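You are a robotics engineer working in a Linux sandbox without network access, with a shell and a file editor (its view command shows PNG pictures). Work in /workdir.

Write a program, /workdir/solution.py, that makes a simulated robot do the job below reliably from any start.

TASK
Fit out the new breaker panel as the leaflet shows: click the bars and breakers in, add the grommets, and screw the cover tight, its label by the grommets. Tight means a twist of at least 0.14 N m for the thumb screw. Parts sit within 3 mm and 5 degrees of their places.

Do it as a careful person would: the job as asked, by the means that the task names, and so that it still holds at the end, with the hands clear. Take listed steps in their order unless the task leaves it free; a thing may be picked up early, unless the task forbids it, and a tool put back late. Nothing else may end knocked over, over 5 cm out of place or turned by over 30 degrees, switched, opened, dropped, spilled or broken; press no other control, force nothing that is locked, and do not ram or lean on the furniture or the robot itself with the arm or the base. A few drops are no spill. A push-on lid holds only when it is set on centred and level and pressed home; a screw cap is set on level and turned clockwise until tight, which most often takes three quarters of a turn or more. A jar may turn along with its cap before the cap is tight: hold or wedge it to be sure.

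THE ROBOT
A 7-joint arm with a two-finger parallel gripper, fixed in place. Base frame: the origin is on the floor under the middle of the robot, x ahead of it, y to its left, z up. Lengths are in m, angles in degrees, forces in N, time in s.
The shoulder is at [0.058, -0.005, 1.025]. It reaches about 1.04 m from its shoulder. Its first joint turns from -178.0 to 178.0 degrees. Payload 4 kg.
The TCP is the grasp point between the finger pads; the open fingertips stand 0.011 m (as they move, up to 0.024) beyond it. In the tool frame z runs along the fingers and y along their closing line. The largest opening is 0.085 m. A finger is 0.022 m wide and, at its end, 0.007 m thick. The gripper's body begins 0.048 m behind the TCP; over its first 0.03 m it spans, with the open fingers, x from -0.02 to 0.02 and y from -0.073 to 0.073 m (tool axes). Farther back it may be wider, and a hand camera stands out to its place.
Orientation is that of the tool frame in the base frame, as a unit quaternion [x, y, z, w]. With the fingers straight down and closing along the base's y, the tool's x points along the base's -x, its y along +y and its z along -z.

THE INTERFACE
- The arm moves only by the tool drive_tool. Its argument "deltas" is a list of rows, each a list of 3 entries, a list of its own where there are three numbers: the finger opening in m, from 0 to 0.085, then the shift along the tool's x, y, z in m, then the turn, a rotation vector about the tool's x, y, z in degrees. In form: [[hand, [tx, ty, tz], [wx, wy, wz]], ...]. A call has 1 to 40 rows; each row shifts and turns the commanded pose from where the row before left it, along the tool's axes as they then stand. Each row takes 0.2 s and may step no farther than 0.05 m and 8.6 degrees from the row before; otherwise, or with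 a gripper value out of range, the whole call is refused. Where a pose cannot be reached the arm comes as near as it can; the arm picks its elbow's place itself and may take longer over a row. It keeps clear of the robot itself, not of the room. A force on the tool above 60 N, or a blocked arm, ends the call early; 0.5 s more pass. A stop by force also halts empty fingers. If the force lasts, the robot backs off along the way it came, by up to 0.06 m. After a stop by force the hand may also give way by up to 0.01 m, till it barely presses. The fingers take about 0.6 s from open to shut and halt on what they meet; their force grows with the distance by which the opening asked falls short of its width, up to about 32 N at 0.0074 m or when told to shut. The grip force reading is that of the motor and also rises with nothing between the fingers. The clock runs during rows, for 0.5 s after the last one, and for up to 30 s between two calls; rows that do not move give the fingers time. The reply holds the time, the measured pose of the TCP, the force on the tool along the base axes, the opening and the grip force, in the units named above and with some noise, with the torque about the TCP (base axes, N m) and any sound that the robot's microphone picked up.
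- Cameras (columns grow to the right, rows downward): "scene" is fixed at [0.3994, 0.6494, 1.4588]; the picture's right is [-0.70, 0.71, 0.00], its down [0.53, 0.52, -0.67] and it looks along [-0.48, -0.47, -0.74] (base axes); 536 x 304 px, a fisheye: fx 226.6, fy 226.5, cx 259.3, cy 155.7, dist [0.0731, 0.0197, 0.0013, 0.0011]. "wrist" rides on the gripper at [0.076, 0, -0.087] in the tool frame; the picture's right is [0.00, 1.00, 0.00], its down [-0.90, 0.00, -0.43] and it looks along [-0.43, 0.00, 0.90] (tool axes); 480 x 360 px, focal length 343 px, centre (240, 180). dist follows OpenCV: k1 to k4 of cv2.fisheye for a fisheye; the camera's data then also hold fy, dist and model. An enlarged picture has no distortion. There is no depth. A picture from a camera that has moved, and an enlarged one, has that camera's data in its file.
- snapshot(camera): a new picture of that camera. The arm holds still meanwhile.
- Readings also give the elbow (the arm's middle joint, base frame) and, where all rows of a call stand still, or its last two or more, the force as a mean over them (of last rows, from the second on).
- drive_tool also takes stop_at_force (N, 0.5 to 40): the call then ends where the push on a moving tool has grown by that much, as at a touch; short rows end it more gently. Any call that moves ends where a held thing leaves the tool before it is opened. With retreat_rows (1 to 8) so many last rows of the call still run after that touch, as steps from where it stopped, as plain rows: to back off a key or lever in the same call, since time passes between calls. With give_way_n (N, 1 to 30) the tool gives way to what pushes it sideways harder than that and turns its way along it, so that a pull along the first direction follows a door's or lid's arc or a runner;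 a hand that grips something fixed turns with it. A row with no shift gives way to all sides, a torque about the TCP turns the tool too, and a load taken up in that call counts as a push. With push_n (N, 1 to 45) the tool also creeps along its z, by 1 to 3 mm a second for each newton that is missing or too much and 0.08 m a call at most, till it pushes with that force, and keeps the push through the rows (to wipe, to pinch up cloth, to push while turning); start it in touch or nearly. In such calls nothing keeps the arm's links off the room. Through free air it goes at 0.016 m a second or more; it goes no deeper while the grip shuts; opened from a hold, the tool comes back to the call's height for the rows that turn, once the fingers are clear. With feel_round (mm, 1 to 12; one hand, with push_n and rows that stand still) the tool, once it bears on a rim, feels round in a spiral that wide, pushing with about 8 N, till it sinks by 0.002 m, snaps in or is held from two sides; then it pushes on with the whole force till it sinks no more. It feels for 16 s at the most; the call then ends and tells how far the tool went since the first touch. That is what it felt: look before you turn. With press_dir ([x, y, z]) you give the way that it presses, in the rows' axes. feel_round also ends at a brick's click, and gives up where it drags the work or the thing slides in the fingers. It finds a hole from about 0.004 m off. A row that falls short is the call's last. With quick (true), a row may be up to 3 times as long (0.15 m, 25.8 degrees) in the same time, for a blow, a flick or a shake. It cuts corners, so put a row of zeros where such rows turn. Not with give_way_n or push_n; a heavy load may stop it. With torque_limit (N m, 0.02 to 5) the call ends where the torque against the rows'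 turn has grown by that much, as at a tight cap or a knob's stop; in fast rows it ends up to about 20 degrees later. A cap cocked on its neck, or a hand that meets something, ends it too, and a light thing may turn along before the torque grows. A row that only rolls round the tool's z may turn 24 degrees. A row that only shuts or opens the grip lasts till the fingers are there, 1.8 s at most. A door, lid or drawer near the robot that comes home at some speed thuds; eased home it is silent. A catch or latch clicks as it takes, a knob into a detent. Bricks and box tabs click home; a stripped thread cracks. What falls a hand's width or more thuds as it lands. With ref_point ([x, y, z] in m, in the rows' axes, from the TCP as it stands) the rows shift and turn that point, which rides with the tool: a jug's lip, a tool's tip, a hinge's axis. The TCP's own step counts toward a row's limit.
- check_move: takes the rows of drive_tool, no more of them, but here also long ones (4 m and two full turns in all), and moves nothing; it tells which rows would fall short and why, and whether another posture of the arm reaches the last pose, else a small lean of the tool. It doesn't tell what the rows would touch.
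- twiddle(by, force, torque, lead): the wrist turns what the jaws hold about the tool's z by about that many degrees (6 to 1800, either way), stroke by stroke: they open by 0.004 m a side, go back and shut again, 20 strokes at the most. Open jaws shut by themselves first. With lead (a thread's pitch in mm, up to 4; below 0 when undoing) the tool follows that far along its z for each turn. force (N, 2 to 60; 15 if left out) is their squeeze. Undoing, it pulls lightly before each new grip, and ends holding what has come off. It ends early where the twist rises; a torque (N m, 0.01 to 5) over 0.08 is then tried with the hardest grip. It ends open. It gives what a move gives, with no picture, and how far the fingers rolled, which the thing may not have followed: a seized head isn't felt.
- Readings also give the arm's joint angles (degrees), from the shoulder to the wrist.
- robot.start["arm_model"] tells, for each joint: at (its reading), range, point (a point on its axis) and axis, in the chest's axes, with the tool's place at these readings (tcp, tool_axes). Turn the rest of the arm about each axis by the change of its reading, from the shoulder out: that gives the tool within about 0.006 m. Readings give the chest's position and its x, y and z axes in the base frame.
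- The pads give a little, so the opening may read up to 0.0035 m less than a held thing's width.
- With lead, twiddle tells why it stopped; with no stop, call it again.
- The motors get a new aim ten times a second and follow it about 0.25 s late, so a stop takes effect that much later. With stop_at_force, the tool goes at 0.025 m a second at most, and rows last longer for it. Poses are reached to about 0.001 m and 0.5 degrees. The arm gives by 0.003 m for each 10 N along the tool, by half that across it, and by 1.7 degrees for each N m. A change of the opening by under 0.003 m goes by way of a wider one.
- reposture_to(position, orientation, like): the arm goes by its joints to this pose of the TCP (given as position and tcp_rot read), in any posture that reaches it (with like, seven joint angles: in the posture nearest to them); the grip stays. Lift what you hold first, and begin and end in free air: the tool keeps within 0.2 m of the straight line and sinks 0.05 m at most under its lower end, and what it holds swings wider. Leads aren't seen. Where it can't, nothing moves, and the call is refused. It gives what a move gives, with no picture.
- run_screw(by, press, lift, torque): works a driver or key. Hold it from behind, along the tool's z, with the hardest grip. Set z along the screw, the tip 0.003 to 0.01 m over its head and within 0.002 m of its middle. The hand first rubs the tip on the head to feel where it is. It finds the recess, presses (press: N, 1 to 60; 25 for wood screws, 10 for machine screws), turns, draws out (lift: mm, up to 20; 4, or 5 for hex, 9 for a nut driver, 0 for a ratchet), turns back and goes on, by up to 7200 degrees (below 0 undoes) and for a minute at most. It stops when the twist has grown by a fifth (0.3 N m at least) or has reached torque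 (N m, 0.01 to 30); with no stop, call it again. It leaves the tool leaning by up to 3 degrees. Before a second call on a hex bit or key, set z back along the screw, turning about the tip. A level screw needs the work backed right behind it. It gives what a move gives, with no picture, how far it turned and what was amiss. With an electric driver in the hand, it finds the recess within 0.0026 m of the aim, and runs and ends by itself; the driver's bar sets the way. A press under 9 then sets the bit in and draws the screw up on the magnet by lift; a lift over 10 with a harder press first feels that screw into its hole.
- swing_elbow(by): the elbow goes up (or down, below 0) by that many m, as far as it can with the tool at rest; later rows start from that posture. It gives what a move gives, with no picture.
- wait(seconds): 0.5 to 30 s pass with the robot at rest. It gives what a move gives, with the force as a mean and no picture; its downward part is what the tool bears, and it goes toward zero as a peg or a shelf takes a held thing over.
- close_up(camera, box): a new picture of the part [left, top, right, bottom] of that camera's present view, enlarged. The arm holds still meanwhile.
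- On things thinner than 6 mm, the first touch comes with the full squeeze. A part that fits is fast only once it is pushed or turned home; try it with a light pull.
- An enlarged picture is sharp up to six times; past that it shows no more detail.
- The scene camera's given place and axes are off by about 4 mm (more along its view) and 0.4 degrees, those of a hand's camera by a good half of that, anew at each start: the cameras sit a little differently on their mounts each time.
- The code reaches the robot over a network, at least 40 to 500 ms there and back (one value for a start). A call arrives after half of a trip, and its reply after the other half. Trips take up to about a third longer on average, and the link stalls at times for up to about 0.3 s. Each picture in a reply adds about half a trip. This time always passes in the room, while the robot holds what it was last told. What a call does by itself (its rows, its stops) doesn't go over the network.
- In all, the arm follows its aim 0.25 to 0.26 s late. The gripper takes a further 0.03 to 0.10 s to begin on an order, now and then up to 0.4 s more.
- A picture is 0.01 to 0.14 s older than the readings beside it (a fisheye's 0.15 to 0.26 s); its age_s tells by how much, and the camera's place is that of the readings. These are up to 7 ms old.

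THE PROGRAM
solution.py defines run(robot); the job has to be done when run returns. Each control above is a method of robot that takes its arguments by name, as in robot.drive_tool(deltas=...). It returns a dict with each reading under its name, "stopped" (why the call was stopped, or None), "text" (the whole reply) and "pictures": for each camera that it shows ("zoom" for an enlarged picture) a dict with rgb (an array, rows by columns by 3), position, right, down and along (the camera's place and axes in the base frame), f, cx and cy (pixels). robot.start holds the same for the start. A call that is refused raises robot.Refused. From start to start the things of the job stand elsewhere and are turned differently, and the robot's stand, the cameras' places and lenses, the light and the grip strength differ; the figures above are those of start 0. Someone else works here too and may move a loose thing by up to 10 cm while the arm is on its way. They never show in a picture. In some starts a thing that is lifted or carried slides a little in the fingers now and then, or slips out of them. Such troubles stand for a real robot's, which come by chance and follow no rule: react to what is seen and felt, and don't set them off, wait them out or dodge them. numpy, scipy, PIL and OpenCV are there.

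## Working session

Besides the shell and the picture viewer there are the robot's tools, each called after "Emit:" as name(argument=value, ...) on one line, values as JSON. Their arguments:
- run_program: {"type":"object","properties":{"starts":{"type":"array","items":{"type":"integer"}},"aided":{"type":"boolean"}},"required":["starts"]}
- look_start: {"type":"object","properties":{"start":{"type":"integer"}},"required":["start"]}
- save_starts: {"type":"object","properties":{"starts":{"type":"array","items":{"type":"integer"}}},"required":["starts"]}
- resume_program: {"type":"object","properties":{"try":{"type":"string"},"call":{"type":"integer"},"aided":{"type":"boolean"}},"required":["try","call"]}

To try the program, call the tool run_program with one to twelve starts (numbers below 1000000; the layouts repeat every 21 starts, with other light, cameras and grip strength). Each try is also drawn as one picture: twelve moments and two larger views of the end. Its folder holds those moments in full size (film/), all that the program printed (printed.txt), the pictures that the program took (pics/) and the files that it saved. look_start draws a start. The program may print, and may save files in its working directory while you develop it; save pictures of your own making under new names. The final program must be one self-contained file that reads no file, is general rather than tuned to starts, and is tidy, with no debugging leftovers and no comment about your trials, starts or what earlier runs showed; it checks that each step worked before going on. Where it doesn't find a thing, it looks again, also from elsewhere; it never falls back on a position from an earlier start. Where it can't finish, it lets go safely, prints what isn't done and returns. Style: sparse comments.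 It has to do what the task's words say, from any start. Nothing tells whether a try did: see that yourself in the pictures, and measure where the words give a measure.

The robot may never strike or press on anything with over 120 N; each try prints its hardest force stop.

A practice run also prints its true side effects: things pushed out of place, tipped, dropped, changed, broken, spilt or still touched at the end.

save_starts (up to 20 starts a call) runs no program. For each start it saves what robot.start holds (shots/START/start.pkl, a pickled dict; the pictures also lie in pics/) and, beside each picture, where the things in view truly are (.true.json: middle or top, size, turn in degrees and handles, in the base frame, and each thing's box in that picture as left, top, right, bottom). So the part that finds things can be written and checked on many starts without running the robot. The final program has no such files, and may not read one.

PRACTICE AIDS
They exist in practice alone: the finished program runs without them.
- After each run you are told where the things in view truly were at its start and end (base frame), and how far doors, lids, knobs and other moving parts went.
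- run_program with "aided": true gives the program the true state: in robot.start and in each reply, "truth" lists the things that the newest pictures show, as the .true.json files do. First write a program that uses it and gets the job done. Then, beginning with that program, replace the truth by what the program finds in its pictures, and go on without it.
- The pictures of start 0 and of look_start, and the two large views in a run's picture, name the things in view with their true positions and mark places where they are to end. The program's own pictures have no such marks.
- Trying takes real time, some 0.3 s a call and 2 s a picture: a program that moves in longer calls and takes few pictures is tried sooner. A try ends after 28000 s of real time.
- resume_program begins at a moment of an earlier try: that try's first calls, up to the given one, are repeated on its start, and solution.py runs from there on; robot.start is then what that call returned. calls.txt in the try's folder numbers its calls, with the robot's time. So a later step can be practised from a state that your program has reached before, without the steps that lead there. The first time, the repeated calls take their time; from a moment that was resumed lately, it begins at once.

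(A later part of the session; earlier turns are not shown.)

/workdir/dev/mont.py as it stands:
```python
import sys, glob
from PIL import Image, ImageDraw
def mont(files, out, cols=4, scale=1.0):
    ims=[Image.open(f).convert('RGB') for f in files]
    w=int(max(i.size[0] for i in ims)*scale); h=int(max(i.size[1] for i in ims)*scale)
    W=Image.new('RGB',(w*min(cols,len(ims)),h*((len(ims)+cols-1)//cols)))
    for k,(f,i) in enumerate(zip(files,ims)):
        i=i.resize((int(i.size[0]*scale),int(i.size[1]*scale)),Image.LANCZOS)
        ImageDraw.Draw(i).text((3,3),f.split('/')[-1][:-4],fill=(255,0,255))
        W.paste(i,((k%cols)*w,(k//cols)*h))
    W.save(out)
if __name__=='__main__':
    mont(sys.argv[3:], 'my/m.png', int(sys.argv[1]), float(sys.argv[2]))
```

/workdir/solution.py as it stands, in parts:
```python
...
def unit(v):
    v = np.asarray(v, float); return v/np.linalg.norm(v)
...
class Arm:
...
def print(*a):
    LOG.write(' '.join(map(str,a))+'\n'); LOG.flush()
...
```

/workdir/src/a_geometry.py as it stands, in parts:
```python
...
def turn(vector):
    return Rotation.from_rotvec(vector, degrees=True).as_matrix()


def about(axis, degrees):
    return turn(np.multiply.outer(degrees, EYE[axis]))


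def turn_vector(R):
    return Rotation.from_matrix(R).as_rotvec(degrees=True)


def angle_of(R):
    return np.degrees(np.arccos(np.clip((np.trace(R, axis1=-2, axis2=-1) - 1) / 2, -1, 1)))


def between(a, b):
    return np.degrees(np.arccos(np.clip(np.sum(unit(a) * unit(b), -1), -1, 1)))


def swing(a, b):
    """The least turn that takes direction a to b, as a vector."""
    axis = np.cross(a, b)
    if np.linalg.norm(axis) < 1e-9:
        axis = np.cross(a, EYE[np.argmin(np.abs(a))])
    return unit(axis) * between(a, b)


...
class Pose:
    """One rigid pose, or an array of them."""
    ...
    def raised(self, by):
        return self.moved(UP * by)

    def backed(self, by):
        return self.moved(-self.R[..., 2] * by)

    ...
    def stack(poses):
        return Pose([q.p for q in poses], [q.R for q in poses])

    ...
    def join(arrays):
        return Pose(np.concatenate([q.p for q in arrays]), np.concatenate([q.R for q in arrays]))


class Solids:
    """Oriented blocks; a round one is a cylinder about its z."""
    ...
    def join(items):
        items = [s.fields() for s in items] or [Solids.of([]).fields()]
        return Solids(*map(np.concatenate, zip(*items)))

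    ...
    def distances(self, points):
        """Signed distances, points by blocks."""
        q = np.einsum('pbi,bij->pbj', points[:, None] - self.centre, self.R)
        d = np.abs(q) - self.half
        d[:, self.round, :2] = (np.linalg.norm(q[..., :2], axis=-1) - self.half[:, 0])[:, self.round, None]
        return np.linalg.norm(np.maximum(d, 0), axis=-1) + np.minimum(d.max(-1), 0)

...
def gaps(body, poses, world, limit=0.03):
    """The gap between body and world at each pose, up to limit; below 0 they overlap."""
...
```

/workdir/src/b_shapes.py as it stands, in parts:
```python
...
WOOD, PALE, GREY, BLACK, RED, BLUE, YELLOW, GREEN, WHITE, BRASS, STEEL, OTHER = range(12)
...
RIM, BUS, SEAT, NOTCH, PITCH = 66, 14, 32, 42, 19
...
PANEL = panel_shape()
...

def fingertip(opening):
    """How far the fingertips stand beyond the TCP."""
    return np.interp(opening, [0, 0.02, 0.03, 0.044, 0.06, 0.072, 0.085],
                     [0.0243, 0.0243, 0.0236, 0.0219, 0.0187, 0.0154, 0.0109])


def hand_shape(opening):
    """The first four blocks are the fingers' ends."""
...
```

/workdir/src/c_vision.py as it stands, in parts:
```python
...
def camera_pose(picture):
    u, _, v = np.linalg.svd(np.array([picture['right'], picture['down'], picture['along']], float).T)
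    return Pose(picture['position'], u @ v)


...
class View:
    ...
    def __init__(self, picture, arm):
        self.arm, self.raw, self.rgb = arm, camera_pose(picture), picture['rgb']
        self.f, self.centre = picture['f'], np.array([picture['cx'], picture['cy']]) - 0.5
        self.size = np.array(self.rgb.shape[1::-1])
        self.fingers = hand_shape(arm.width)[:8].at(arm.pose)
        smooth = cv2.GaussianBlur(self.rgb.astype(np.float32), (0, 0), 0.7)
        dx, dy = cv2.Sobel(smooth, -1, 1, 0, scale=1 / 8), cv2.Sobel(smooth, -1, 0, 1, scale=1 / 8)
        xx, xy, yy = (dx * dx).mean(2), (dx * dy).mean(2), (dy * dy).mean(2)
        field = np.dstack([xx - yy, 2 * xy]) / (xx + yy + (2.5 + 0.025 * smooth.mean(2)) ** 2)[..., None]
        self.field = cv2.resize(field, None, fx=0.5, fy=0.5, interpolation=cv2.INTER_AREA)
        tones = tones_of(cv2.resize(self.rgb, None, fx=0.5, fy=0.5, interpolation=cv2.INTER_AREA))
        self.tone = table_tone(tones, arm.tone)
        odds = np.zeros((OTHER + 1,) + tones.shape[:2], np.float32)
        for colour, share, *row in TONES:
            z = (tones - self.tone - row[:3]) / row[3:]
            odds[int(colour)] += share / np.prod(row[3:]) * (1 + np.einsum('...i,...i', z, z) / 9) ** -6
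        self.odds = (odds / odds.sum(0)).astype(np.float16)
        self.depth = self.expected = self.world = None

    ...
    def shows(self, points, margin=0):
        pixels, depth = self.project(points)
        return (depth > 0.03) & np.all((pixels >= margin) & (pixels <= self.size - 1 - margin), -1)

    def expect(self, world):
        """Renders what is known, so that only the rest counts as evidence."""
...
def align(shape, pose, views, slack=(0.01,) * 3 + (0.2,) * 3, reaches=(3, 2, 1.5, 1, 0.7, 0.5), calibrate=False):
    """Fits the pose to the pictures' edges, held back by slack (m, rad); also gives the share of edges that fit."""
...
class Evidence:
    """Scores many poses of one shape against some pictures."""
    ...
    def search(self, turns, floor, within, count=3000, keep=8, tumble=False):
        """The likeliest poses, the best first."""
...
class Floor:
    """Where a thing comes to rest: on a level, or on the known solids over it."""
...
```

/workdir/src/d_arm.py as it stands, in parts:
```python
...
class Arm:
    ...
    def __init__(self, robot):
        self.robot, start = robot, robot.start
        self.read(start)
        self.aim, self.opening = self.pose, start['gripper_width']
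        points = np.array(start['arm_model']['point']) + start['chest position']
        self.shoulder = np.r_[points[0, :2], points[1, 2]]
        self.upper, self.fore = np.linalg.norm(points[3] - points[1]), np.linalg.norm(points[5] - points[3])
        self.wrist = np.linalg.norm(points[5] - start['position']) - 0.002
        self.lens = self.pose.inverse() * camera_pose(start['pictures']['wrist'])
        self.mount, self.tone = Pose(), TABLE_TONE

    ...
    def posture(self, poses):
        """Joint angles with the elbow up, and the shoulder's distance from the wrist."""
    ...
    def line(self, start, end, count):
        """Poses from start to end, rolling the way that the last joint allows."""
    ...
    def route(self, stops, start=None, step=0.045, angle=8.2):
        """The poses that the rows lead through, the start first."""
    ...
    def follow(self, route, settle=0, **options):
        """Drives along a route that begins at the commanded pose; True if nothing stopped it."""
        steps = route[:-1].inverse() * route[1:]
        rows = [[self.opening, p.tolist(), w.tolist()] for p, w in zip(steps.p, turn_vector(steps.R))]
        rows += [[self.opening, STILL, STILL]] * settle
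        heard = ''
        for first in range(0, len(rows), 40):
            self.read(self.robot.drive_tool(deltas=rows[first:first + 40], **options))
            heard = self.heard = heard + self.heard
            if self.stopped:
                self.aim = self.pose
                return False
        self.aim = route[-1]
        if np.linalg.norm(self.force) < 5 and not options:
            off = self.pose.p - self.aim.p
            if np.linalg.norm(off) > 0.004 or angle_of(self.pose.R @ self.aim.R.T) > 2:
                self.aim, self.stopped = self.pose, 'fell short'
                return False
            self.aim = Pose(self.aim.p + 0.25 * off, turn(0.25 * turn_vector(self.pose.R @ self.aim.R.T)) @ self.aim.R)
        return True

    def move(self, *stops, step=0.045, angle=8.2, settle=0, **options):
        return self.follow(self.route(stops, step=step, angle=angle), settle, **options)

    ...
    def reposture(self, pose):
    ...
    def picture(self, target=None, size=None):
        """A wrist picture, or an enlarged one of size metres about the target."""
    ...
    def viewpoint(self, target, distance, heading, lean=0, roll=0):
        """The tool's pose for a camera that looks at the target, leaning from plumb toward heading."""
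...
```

View /workdir/my/m.png

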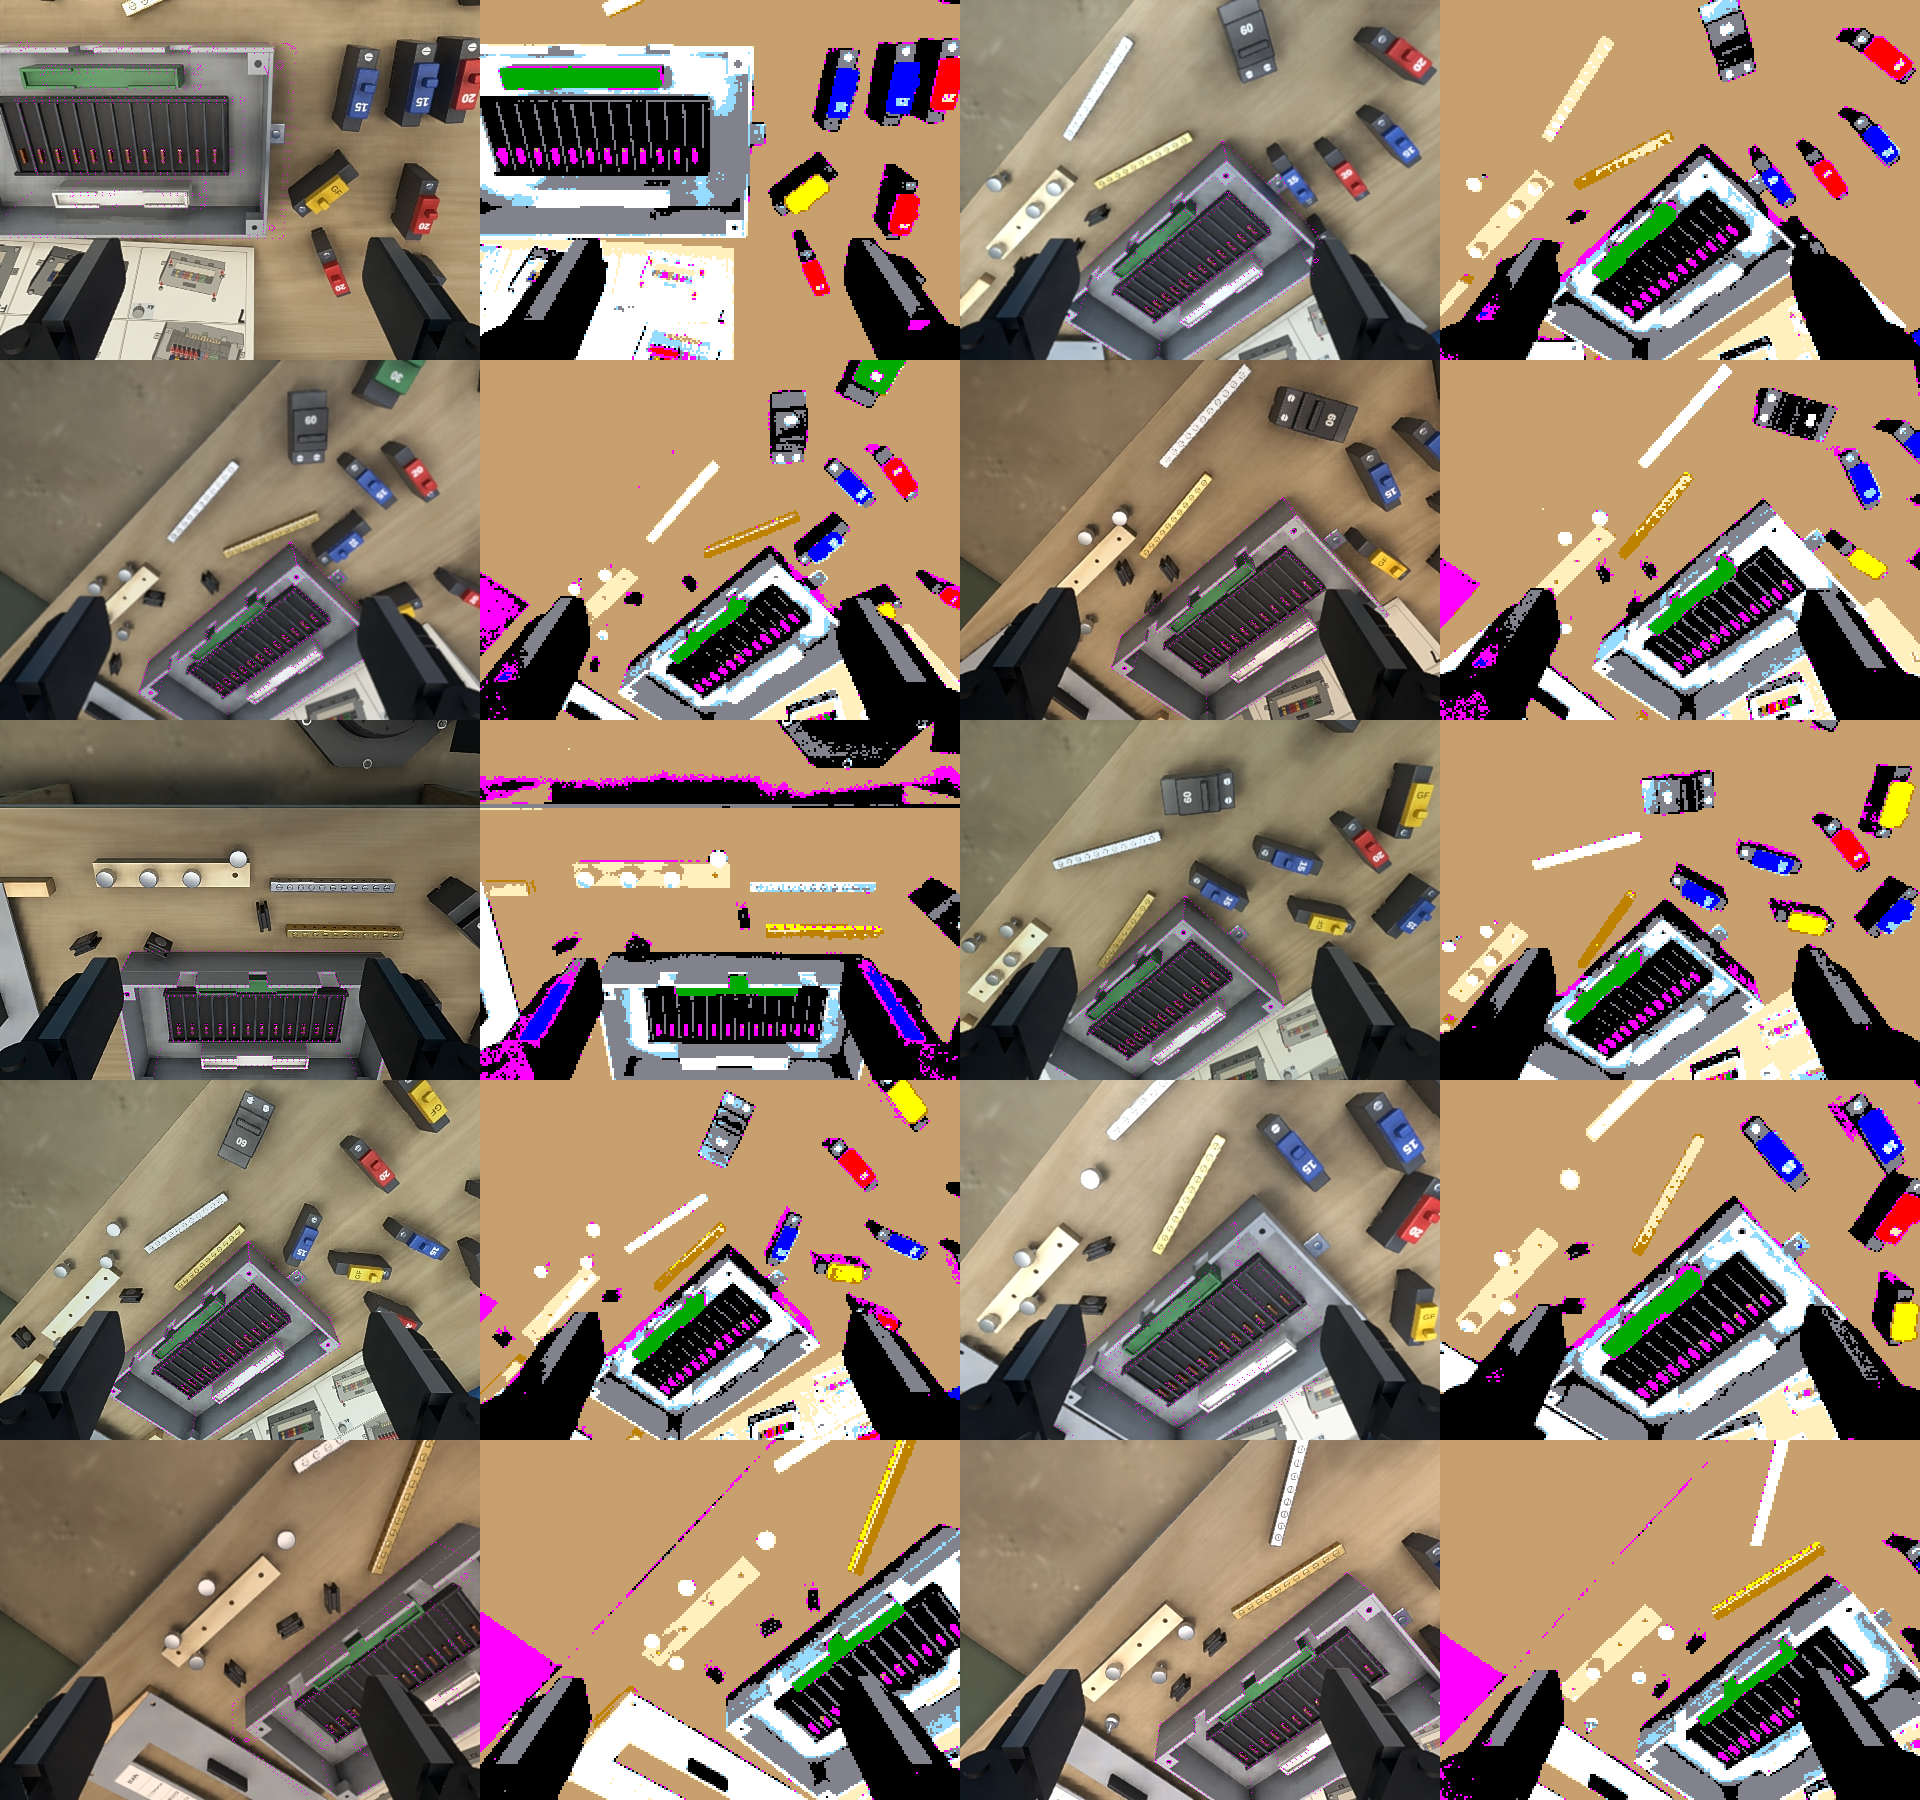

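```bash
cd /workdir; cat > src/e_scene.py <<'E'
# ---------------------------------------------------------------- looking round

TABLE_HEIGHT = 0.74


class Failure(Exception):
    pass


class Thing:
    def __init__(self, shape, pose=None):
        self.shape, self.pose, self.last, self.placed = shape, pose, pose, False


class Scout:
    """Knows where things are, and moves the hand among them."""

    def __init__(self, robot):
        self.arm, self.random = Arm(robot), np.random.default_rng(1)
        self.panel, self.things, self.table = None, [], TABLE_HEIGHT

    def solids(self, *without):
        parts = [t.shape.solids.at(t.pose) for t in self.things if t.pose is not None and t not in without]
        if self.panel is None:
            return Solids.of([(-2000, 2000, -2000, 2000, 0, self.table / MM + 150)])
        return Solids.join(parts + [PANEL.solids.at(self.panel), ROOM.at(self.panel)])

    def on_panel(self, x, y, z=0):
        return self.panel.of(np.array([x, y, z]) * MM)

    def passable(self, route, body, world, margin):
        """Whether the route is in reach and keeps the margin, or at least the room that its ends have."""
        strain = self.arm.strain(route)
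        if strain.max() > max(1, strain[0] + 0.05):
            return False
        gap = gaps(body, route, world, margin + MM).min(1)
        sweep = np.linalg.norm(np.diff(route.of(body.centre), axis=0), axis=-1).max(1)
        gone = np.r_[0, np.cumsum(sweep)]
        wanted = np.minimum(margin, np.minimum(gap[0] + 0.15 * gone, gap[-1] + 0.15 * (gone[-1] - gone)))
        return bool(np.all(gap >= wanted - 3e-4))

    def way(self, end, body, world, margin=0.015, start=None):
        """The stops of the shortest clear way among some simple ones, or None."""
        start = start or self.arm.aim
        ways = [[end]]
        for rise in (0.02, 0.04, 0.06, 0.09, 0.13, 0.2):
            top = max(start.p[2], end.p[2]) + rise - 0.02
            up, over = start.raised(top - start.p[2]), end.raised(top - end.p[2])
            ways += [[up, end], [over, end], [up, over, end], [start.backed(rise), end.backed(rise), end]]
        half = self.arm.line(start, end, 2)[1]
        for radius, height in itertools.product((0.6, 0.5, 0.42), (0.14, 0.22, 0.32)):
            hub = Pose(np.r_[self.arm.shoulder[:2] + unit((half.p - self.arm.shoulder)[:2]) * radius, self.table + height], half.R)
            plumb = Pose(hub.p, turn(swing(hub.R[:, 2], -UP)) @ hub.R)
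            for middle, rise in itertools.product((hub, plumb), (0, 0.04, 0.1)):
                ways.append([start.raised(rise), middle, end.raised(rise), end])
                ways.append([start.backed(rise), middle, end.backed(rise), end])

        def length(stops):
            return np.linalg.norm(np.diff([q.p for q in [start] + stops], axis=0), axis=1).sum() + 0.005 * len(stops)

        for stops in sorted(ways, key=length):
            if self.passable(self.arm.route(stops, start, 0.012, 4), body, world, margin):
                return stops
        return None

    def travel(self, end, settle=2):
        """Takes the empty hand to a pose."""
        arm = self.arm
        for _ in range(3):
            stops = self.way(end, hand_shape(max(arm.opening, arm.width)), self.solids())
            if stops is None:
                return False
            if arm.move(*stops, settle=settle):
                return True
            if arm.stopped != 'fell short':
                arm.move(arm.aim.backed(0.02).raised(0.01))
        return False

    def viewpoints(self, target, distance, leans, others=()):
        """Clear poses that look at the target, the handiest and most unlike the other views first."""
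        arm = self.arm
        poses = Pose.stack([arm.viewpoint(target, distance, heading, lean, roll) for lean in leans
                            for heading in range(0, 360, 30) for roll in range(0, 360 if lean else 1, 45)])
        strain = arm.strain(poses)
        poses, strain = poses[strain < 0.7], strain[strain < 0.7]
        world = self.solids()
        eyes = (poses * arm.lens).p
        cost = strain + np.linalg.norm(poses.p - arm.aim.p, axis=1) + angle_of(poses.R @ arm.aim.R.T) / 150
        cost += np.abs(arm.posture(poses)[0][:, 6] - arm.joints[6]) / 400
        cost += 20 * (0.04 - gaps(hand_shape(arm.opening), poses, world, 0.04).min(1))
        for view in others:
            cost += 1.5 * np.maximum(1 - between(eyes - target, view.pose.p - target) / 45, 0)
        sight = np.array([world.distances(np.linspace(target + UP * 0.012, eye, 12)[2:]).min() for eye in eyes])
        cost += 3 * (sight < 0.002)
        return [poses[i] for i in np.argsort(cost) if gaps(hand_shape(arm.opening), poses[[i]], world).min() > 0.016]

    def look_at(self, target, distance, leans=(15, 30), others=(), size=None):
        for extra in (0, 0.07, 0.15):
            for pose in self.viewpoints(target, distance + extra, leans + (40, 50) * (extra > 0), others)[:4]:
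                if self.travel(pose):
                    return self.arm.picture(target if size else None, size)
        return self.arm.picture()

    def unfold(self):
        """Brings the arm into the elbow-up posture that the plans assume."""
        arm = self.arm
        heading = np.degrees(np.arctan2(*(arm.pose.p - arm.shoulder)[1::-1]))
        pose = self.overview(np.clip(heading, -35, 15))
        if abs(arm.joints[2]) > 8 and abs(arm.joints[0] - heading) > 90 or not arm.move(pose):
            arm.reposture(pose)
        if abs(arm.joints[2]) > 8:
            arm.reposture(pose)

    def overview(self, heading):
        return self.arm.viewpoint(np.r_[about(2, heading)[:2, 0] * 0.66, self.table], 0.52, heading, 12)

    def fit_panel(self, views):
        for view in views:
            view.expect(Solids.of([]))
        found = Evidence(PANEL, views, self.random).search(
            lambda n: about(2, self.random.uniform(0, 360, n)), Floor(self.table), lambda p: p[:, 0] > 0.1, 5000)
        slack = (0.01, 0.01, 0.003, 0.005, 0.005, 0.1)
        fits = [align(PANEL, pose, views, slack, (8, 5, 3, 2, 1.5, 1)) for pose in found[:3]]
        if not fits:
            return None, 0
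        best = max(fits, key=lambda fit: fit[1])[0]
        fits += [align(PANEL, best * Pose([x * PITCH * MM, 0, 0]), views, slack, (4, 3, 2, 1)) for x in (-1, -0.5, 0.5, 1)]
        return max(fits, key=lambda fit: fit[1])

    def find_panel(self):
        arm = self.arm
        self.unfold()
        here = np.degrees(np.arctan2(*arm.pose.p[1::-1]))
        for heading in sorted((-35, 15), key=lambda h: abs(h - here)) + [-10, -60, 40, -85, 65]:
            self.travel(self.overview(heading))
            view = arm.picture()
            pose, fit = self.fit_panel([view])
            if fit > 0.6 and view.shows(pose.of(PANEL.corners)).mean() > 0.7:
                self.panel, arm.tone = pose, view.tone
                return view
        raise Failure("the panel's box was not found")

    def calibrate(self, first):
        """Finds the box and the camera's seat on the hand together, from unlike views."""
        arm, views = self.arm, [first]
        for _ in range(5):
            poses = self.viewpoints(self.on_panel(0, 0, 40), 0.31, (10, 25, 38), views)
            unlike = [min(angle_of(pose.R @ view.tool.R.T) for view in views) for pose in poses]
            for i in sorted(range(len(poses)), key=lambda i: i / len(poses) - min(unlike[i], 80) / 60)[:6]:
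                if self.travel(poses[i], settle=3):
                    views.append(arm.picture())
                    break
        slack = (0.01, 0.01, 0.003, 0.002, 0.002, 0.1)
        for reaches in ((4, 3, 2, 1.5, 1), (1, 0.7, 0.5, 0.5, 0.5)):
            level = Pose(self.panel.p, about(2, self.panel.yaw))
            self.panel, fit = align(PANEL, level, views, slack, reaches, calibrate=True)
        self.panel, self.table = Pose(self.panel.p, about(2, self.panel.yaw)), self.panel.p[2]
        arm.tone = np.median([view.tone for view in views], 0)
        if fit < 0.55:
            raise Failure("the panel's box could not be measured")
        return views


E
python3 - <<'E'
p='/workdir/src/c_vision.py'; s=open(p).read()
s=s.replace("self.arm, self.raw, self.rgb = arm, camera_pose(picture), picture['rgb']","self.arm, self.tool, self.raw, self.rgb = arm, arm.pose, camera_pose(picture), picture['rgb']")
open(p,'w').write(s)
p='/workdir/src/b_shapes.py'; s=open(p).read()
s=s.replace('''def fingertip(''','''ROOM = Solids.of([(-1500, 1500, -1500, 1500, -100, 0, WOOD), (-1500, 1500, 320, 400, 0, 1000, OTHER), (-280, 280, 150, 320, 0, 200, OTHER),(-280, 280, 200, 320, 0, 380, OTHER)])


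def fingertip(''')
open(p,'w').write(s)
E
cat > dev/build.sh <<'E'
#!/bin/bash
cd /workdir; cat src/*.py "$@" > solution.py; python3 -c "import ast;ast.parse(open('solution.py').read())" && wc -l solution.py
E
chmod +x dev/build.sh
cat > dev/x1.py <<'E'

import time, pickle
LOG=open('log.txt','w')
def log(*a): LOG.write(' '.join(map(str,a))+'\n'); LOG.flush()
def run(robot):
    s=Scout(robot); a=s.arm
    rd=a.read
    def read(r):
        rd(r); log('  t',r['t'],np.round(a.pose.p,3),a.joints,a.stopped[:80]); return r
    a.read=read
    t=time.process_time()
    v=s.find_panel(); log('panel',s.panel.p,s.panel.yaw,time.process_time()-t)
    views=s.calibrate(v); log('calibrated',s.panel.p,s.panel.yaw,a.mount.p*1000,turn_vector(a.mount.R),len(views),time.process_time()-t)
    for x,y,d in ((-380,100,.42),(-380,-120,.42),(-100,-170,.36),(150,-170,.36),(430,-100,.45),(430,50,.45)):
        s.look_at(s.on_panel(x,y),d); log('look',x,y,time.process_time()-t)
    s.look_at(s.on_panel(0,200,150),.42,(40,50))
    robot.close_up(camera='wrist',box=[120,90,360,270])
    pickle.dump(dict(panel=(s.panel.p,s.panel.R),mount=(a.mount.p,a.mount.R)),open('cal.pkl','wb'))
    print('panel',s.panel.p.round(4),round(s.panel.yaw,2),(a.mount.p*1000).round(1),turn_vector(a.mount.R).round(2))
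E
dev/build.sh dev/x1.py
```

```text
996 solution.py
```

Emit:
run_program(starts=[0,1], aided=true)

```text
start 0: the program crashed; ended at 0 s after 1 calls; force stops 0; side effects: none; picture: runs/010_start0/film.png
truly, at the start (base frame, m): cable grommet middle [0.657, -0.045, 0.752], turned 147.0 degrees; cable grommet middle [0.73, -0.139, 0.752], turned 180.0 degrees; cable grommet middle [0.806, -0.178, 0.752], turned -140.0 degrees; panel cover middle [0.982, -0.23, 0.77], turned -118.0 degrees; neutral bar middle [0.528, -0.009, 0.748], turned 95.0 degrees; ground bar middle [0.563, 0.06, 0.748], turned -45.0 degrees; main breaker middle [0.421, 0.118, 0.775], turned -71.0 degrees; double breaker middle [0.326, 0.278, 0.775], turned -108.0 degrees; breaker middle [0.628, 0.377, 0.775], turned -51.0 degrees; breaker middle [0.549, 0.161, 0.775], turned 39.0 degrees; breaker middle [0.448, 0.326, 0.775], turned -156.0 degrees; breaker middle [0.414, 0.228, 0.775], turned 152.0 degrees; breaker middle [0.574, 0.485, 0.775], turned -97.0 degrees; breaker middle [0.593, 0.405, 0.775], turned 134.0 degrees; breaker middle [0.693, 0.263, 0.775], turned -173.0 degrees; breaker middle [0.566, 0.253, 0.775], turned 17.0 degrees
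truly, at the end (base frame, m): cable grommet middle [0.657, -0.045, 0.752], turned 147.0 degrees; cable grommet middle [0.73, -0.139, 0.752], turned 180.0 degrees; cable grommet middle [0.806, -0.178, 0.752], turned -140.0 degrees; panel cover middle [0.982, -0.23, 0.77], turned -118.0 degrees; neutral bar middle [0.528, -0.009, 0.748], turned 95.0 degrees; ground bar middle [0.563, 0.06, 0.748], turned -45.0 degrees; main breaker middle [0.421, 0.118, 0.775], turned -71.0 degrees; double breaker middle [0.326, 0.278, 0.775], turned -108.0 degrees; breaker middle [0.628, 0.377, 0.775], turned -51.0 degrees; breaker middle [0.549, 0.161, 0.775], turned 39.0 degrees; breaker middle [0.448, 0.326, 0.775], turned -156.0 degrees; breaker middle [0.414, 0.228, 0.775], turned 152.0 degrees; breaker middle [0.574, 0.485, 0.775], turned -97.0 degrees; breaker middle [0.593, 0.405, 0.775], turned 134.0 degrees; breaker middle [0.693, 0.263, 0.775], turned -173.0 degrees; breaker middle [0.566, 0.253, 0.775], turned 17.0 degrees
Traceback (most recent call last):
  File "solution.py", line 989, in run
    v=s.find_panel(); log('panel',s.panel.p,s.panel.yaw,time.process_time()-t)
  File "solution.py", line 946, in find_panel
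    self.unfold()
    ~~~~~~~~~~~^^
  File "solution.py", line 923, in unfold
    if abs(arm.joints[2]) > 8 and abs(arm.joints[0] - heading) > 90 or not arm.move(pose):
                                                                           ~~~~~~~~^^^^^^
  File "solution.py", line 775, in move
    return self.follow(self.route(stops, step=step, angle=angle), settle, **options)
           ~~~~~~~~~~~^^^^^^^^^^^^^^^^^^^^^^^^^^^^^^^^^^^^^^^^^^^^^^^^^^^^^^^^^^^^^^
  File "solution.py", line 760, in follow
    self.read(self.robot.drive_tool(deltas=rows[first:first + 40], **options))
              ~~~~~~~~~~~~~~~~~~~~~^^^^^^^^^^^^^^^^^^^^^^^^^^^^^^^^^^^^^^^^^^
Refused: 0.0852 is not a number from 0 to 0.085

start 1: the program crashed; ended at 8 s after 2 calls; force stops 0; side effects: none; picture: runs/010_start1/film.png
truly, at the start (base frame, m): cable grommet middle [0.404, -0.424, 0.752], turned 68.0 degrees; cable grommet middle [0.429, -0.525, 0.752], turned -112.0 degrees; cable grommet middle [0.424, -0.575, 0.752], turned -76.0 degrees; panel cover middle [0.508, -0.831, 0.764], turned -123.0 degrees; neutral bar middle [0.329, -0.377, 0.748], turned -87.0 degrees; ground bar middle [0.389, -0.299, 0.748], turned -102.0 degrees; main breaker middle [0.353, -0.183, 0.775], turned -92.0 degrees; double breaker middle [0.338, -0.006, 0.775], turned 171.0 degrees; breaker middle [0.71, -0.24, 0.775], turned 119.0 degrees; breaker middle [0.475, -0.225, 0.775], turned -88.0 degrees; breaker middle [0.521, 0.044, 0.775], turned -164.0 degrees; breaker middle [0.529, -0.053, 0.775], turned -129.0 degrees; breaker middle [0.703, -0.104, 0.775], turned -45.0 degrees; breaker middle [0.555, -0.12, 0.775], turned -99.0 degrees; breaker middle [0.603, -0.179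, 0.775], turned -73.0 degrees; breaker middle [0.473, -0.179, 0.775], turned -83.0 degrees
truly, at the end (base frame, m): cable grommet middle [0.404, -0.424, 0.752], turned 68.0 degrees; cable grommet middle [0.429, -0.525, 0.752], turned -112.0 degrees; cable grommet middle [0.424, -0.575, 0.752], turned -76.0 degrees; panel cover middle [0.508, -0.831, 0.764], turned -123.0 degrees; neutral bar middle [0.329, -0.377, 0.748], turned -87.0 degrees; ground bar middle [0.389, -0.299, 0.748], turned -102.0 degrees; main breaker middle [0.353, -0.183, 0.775], turned -92.0 degrees; double breaker middle [0.338, -0.006, 0.775], turned 171.0 degrees; breaker middle [0.71, -0.24, 0.775], turned 119.0 degrees; breaker middle [0.475, -0.225, 0.775], turned -88.0 degrees; breaker middle [0.521, 0.044, 0.775], turned -164.0 degrees; breaker middle [0.529, -0.053, 0.775], turned -129.0 degrees; breaker middle [0.703, -0.104, 0.775], turned -45.0 degrees; breaker middle [0.555, -0.12, 0.775], turned -99.0 degrees; breaker middle [0.603, -0.179, 0.775], turned -73.0 degrees; breaker middle [0.473, -0.179, 0.775], turned -83.0 degrees
Traceback (most recent call last):
  File "solution.py", line 989, in run
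    v=s.find_panel(); log('panel',s.panel.p,s.panel.yaw,time.process_time()-t)
  File "solution.py", line 949, in find_panel
    self.travel(self.overview(heading))
    ~~~~~~~~~~~^^^^^^^^^^^^^^^^^^^^^^^^
  File "solution.py", line 887, in travel
    if arm.move(*stops, settle=settle):
       ~~~~~~~~^^^^^^^^^^^^^^^^^^^^^^^
  File "solution.py", line 775, in move
    return self.follow(self.route(stops, step=step, angle=angle), settle, **options)
           ~~~~~~~~~~~^^^^^^^^^^^^^^^^^^^^^^^^^^^^^^^^^^^^^^^^^^^^^^^^^^^^^^^^^^^^^^
  File "solution.py", line 760, in follow
    self.read(self.robot.drive_tool(deltas=rows[first:first + 40], **options))
              ~~~~~~~~~~~~~~~~~~~~~^^^^^^^^^^^^^^^^^^^^^^^^^^^^^^^^^^^^^^^^^^
Refused: 0.0853 is not a number from 0 to 0.085
```

```bash
cd /workdir; sed -i "s/self.aim, self.opening = self.pose, start\['gripper_width'\]/self.aim, self.opening = self.pose, 0.085/" src/d_arm.py; dev/build.sh dev/x1.py
```

```text
996 solution.py
```

Emit:
run_program(starts=[0,1], aided=true)

```text
start 0: the program ran to its end; ended at 52 s after 30 calls; force stops 0; side effects: none; picture: runs/011_start0/film.png
truly, at the start (base frame, m): cable grommet middle [0.657, -0.045, 0.752], turned 147.0 degrees; cable grommet middle [0.73, -0.139, 0.752], turned 180.0 degrees; cable grommet middle [0.806, -0.178, 0.752], turned -140.0 degrees; panel cover middle [0.982, -0.23, 0.77], turned -118.0 degrees; neutral bar middle [0.528, -0.009, 0.748], turned 95.0 degrees; ground bar middle [0.563, 0.06, 0.748], turned -45.0 degrees; main breaker middle [0.421, 0.118, 0.775], turned -71.0 degrees; double breaker middle [0.326, 0.278, 0.775], turned -108.0 degrees; breaker middle [0.628, 0.377, 0.775], turned -51.0 degrees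; breaker middle [0.549, 0.161, 0.775], turned 39.0 degrees; breaker middle [0.448, 0.326, 0.775], turned -156.0 degrees; breaker middle [0.414, 0.228, 0.775], turned 152.0 degrees; breaker middle [0.574, 0.485, 0.775], turned -97.0 degrees; breaker middle [0.593, 0.405, 0.775], turned 134.0 degrees; breaker middle [0.693, 0.263, 0.775], turned -173.0 degrees; breaker middle [0.566, 0.253, 0.775], turned 17.0 degrees
truly, at the end (base frame, m): cable grommet middle [0.657, -0.045, 0.752], turned 147.0 degrees; cable grommet middle [0.73, -0.139, 0.752], turned 180.0 degrees; cable grommet middle [0.806, -0.178, 0.752], turned -140.0 degrees; panel cover middle [0.982, -0.23, 0.77], turned -118.0 degrees; neutral bar middle [0.528, -0.009, 0.748], turned 95.0 degrees; ground bar middle [0.563, 0.06, 0.748], turned -45.0 degrees; main breaker middle [0.421, 0.118, 0.775], turned -71.0 degrees; double breaker middle [0.326, 0.278, 0.775], turned -108.0 degrees; breaker middle [0.628, 0.377, 0.775], turned -51.0 degrees; breaker middle [0.549, 0.161, 0.775], turned 39.0 degrees; breaker middle [0.448, 0.326, 0.775], turned -156.0 degrees; breaker middle [0.414, 0.228, 0.775], turned 152.0 degrees; breaker middle [0.574, 0.485, 0.775], turned -97.0 degrees; breaker middle [0.593, 0.405, 0.775], turned 134.0 degrees; breaker middle [0.693, 0.263, 0.775], turned -173.0 degrees; breaker middle [0.566, 0.253, 0.775], turned 17.0 degrees
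panel [0.77   0.0637 0.7403] -44.85 [-0.1 -0.7  0.9] [ 0.12 -0.14 -0.15]

start 1: the program ran to its end; ended at 68 s after 30 calls; force stops 0; side effects: none; picture: runs/011_start1/film.png
truly, at the start (base frame, m): cable grommet middle [0.404, -0.424, 0.752], turned 68.0 degrees; cable grommet middle [0.429, -0.525, 0.752], turned -112.0 degrees; cable grommet middle [0.424, -0.575, 0.752], turned -76.0 degrees; panel cover middle [0.508, -0.831, 0.764], turned -123.0 degrees; neutral bar middle [0.329, -0.377, 0.748], turned -87.0 degrees; ground bar middle [0.389, -0.299, 0.748], turned -102.0 degrees; main breaker middle [0.353, -0.183, 0.775], turned -92.0 degrees; double breaker middle [0.338, -0.006, 0.775], turned 171.0 degrees; breaker middle [0.71, -0.24, 0.775], turned 119.0 degrees; breaker middle [0.475, -0.225, 0.775], turned -88.0 degrees; breaker middle [0.521, 0.044, 0.775], turned -164.0 degrees; breaker middle [0.529, -0.053, 0.775], turned -129.0 degrees; breaker middle [0.703, -0.104, 0.775], turned -45.0 degrees; breaker middle [0.555, -0.12, 0.775], turned -99.0 degrees; breaker middle [0.603, -0.179, 0.775], turned -73.0 degrees; breaker middle [0.473, -0.179, 0.775], turned -83.0 degrees
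truly, at the end (base frame, m): cable grommet middle [0.404, -0.424, 0.752], turned 68.0 degrees; cable grommet middle [0.429, -0.525, 0.752], turned -112.0 degrees; cable grommet middle [0.424, -0.575, 0.752], turned -76.0 degrees; panel cover middle [0.508, -0.831, 0.764], turned -123.0 degrees; neutral bar middle [0.329, -0.377, 0.748], turned -87.0 degrees; ground bar middle [0.389, -0.299, 0.748], turned -102.0 degrees; main breaker middle [0.353, -0.183, 0.775], turned -92.0 degrees; double breaker middle [0.338, -0.006, 0.775], turned 171.0 degrees; breaker middle [0.71, -0.24, 0.775], turned 119.0 degrees; breaker middle [0.475, -0.225, 0.775], turned -88.0 degrees; breaker middle [0.521, 0.044, 0.775], turned -164.0 degrees; breaker middle [0.529, -0.053, 0.775], turned -129.0 degrees; breaker middle [0.703, -0.104, 0.775], turned -45.0 degrees; breaker middle [0.555, -0.12, 0.775], turned -99.0 degrees; breaker middle [0.603, -0.179, 0.775], turned -73.0 degrees; breaker middle [0.473, -0.179, 0.775], turned -83.0 degrees
panel [ 0.5408 -0.4506  0.7403] -89.94 [-0.9  0.1  1.9] [-0.15  0.15  0.13]
```

```bash
cd /workdir; cat runs/011_start0/log.txt runs/011_start1/log.txt; python3 dev/mont.py 5 0.8 runs/011_start0/pics/0{0[1-9],[1-9]?}_*.png
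```

```text
  t 4.4 [ 0.446 -0.313  1.132] [-37.8   0.2   3.8 102.3  -6.2  40.4   9.9] 
  t 5.6 [ 0.446 -0.312  1.133] [-37.8   0.2   3.8 102.3  -6.2  40.4   9.8] 
  t 9.7 [0.524 0.141 1.133] [ -9.2  -0.8 -26.2 103.    1.2  40.2  -2.7] 
panel [0.76844755 0.06149518 0.74039422] -45.01063436193829 1.514596824
  t 14.0 [ 0.746 -0.043  0.95 ] [-18.8  47.3 -12.   59.  -15.1  60.9 -33.5] 
  t 17.0 [0.757 0.108 0.976] [ 22.8  51.7   9.3  44.6  18.6  74.  -48.9] 
  t 21.4 [ 0.72  -0.022  0.955] [  -4.3   49.7    8.6   47.7  -18.7   79.3 -107.2] 
  t 29.2 [0.719 0.146 0.956] [ 12.   56.7 -22.4  35.9  31.2  88.6  94.8] 
  t 32.8 [0.747 0.166 0.951] [21.3 53.8 -7.7 44.7 32.  75.2 19. ] 
calibrated [0.76998667 0.0637385  0.74033762] -44.850385294253776 [-0.12076165 -0.74610628  0.90609207] [ 0.11935391 -0.13780164 -0.15352037] 6 4.509308915
  t 36.8 [0.549 0.459 1.043] [ 41.9  42.3 -15.5  48.9  22.7  76.7  -7.7] 
look -380 100 4.823677565
  t 39.3 [0.394 0.307 1.044] [ 34.9  11.5 -18.3  97.5  17.9  59.1 -12.8] 
look -380 -120 5.103613737
  t 41.9 [0.556 0.12  0.969] [17.5 23.7 -8.5 95.6 26.3 52.1  9.9] 
look -100 -170 5.401503388
  t 44.6 [ 0.737 -0.058  0.966] [-4.7 42.3 -9.5 63.3 20.5 58.5 40.3] 
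look 150 -170 5.720250237999999
  t 47.0 [ 0.892 -0.181  1.033] [-13.9  55.4 -10.5  33.4  15.   53.3  43.1] 
look 430 -100 5.932468395
  t 48.9 [ 0.936 -0.129  1.022] [-12.2  53.5  -9.1  47.8  10.3  28.1  23.7] 
look 430 50 6.1450749
  t 51.7 [0.785 0.032 1.114] [-41.4  44.8 -53.3  73.5 -16.6  32.5  30.9] 
  t 7.8 [ 0.545 -0.017  1.134] [  5.9  -1.8   7.9 104.    0.3  40.1   0.3] 
  t 10.0 [0.526 0.142 1.133] [ 15.1  -0.9  -2.8 103.2   2.8  40.3  -4.3] 
  t 14.4 [ 0.447 -0.315  1.132] [-12.1  -0.2  30.2 102.6  -6.9  40.7  11.2] 
panel [ 0.54210121 -0.45082526  0.74245372] -89.8001527714539 0.9823671059999999
  t 19.8 [ 0.44  -0.486  0.951] [-38.6  37.7  38.9  84.2 -52.8  59.2 -16.5] 
  t 26.9 [ 0.591 -0.366  0.958] [-23.1  51.9  17.1  43.3  -1.   85.2  93.7] 
  t 30.9 [ 0.543 -0.477  0.982] [-51.1  57.   10.2  29.4 -28.1  94.   68.3] 
  t 34.7 [ 0.416 -0.526  0.92 ] [-83.6  67.5  -9.7  47.5 -49.8  91.9 118.4] 
  t 40.9 [ 0.564 -0.344  0.952] [-20.1  52.8   7.   46.1  18.7  90.  152.3] 
calibrated [ 0.54080994 -0.4505607   0.74031842] -89.94208585514636 [-0.94716837  0.08839923  1.94983196] [-0.1469451   0.15013549  0.13274048] 6 3.748125281
  t 45.3 [ 0.616 -0.028  1.049] [ -8.9  41.2  -3.4  46.8  -6.2  98.4 125.7] 
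look -380 100 4.051891147
  t 48.8 [ 0.396 -0.027  1.048] [-16.6   9.7  -5.5  96.5  -7.   80.8 132.8] 
look -380 -120 4.449062493
  t 52.4 [ 0.441 -0.269  0.966] [-24.4  38.3   7.8  70.4   6.3  89.4 130.6] 
look -100 -170 4.845882378
  t 56.0 [ 0.422 -0.516  0.97 ] [-47.1  47.   15.3  49.7  -7.3  82.1 118.3] 
look 150 -170 5.188449298
  t 60.0 [ 0.411 -0.71   1.032] [-63.1  45.7  15.1  53.2 -34.3  49.8  92.4] 
look 430 -100 5.426919839
  t 62.9 [ 0.478 -0.73   1.022] [-66.7  50.    5.8  54.5 -48.8  39.2  87.5] 
look 430 50 5.625706929
  t 66.6 [ 0.518 -0.448  1.107] [-79.8  30.9 -17.4  89.6 -69.6  52.8 109. ] 
```

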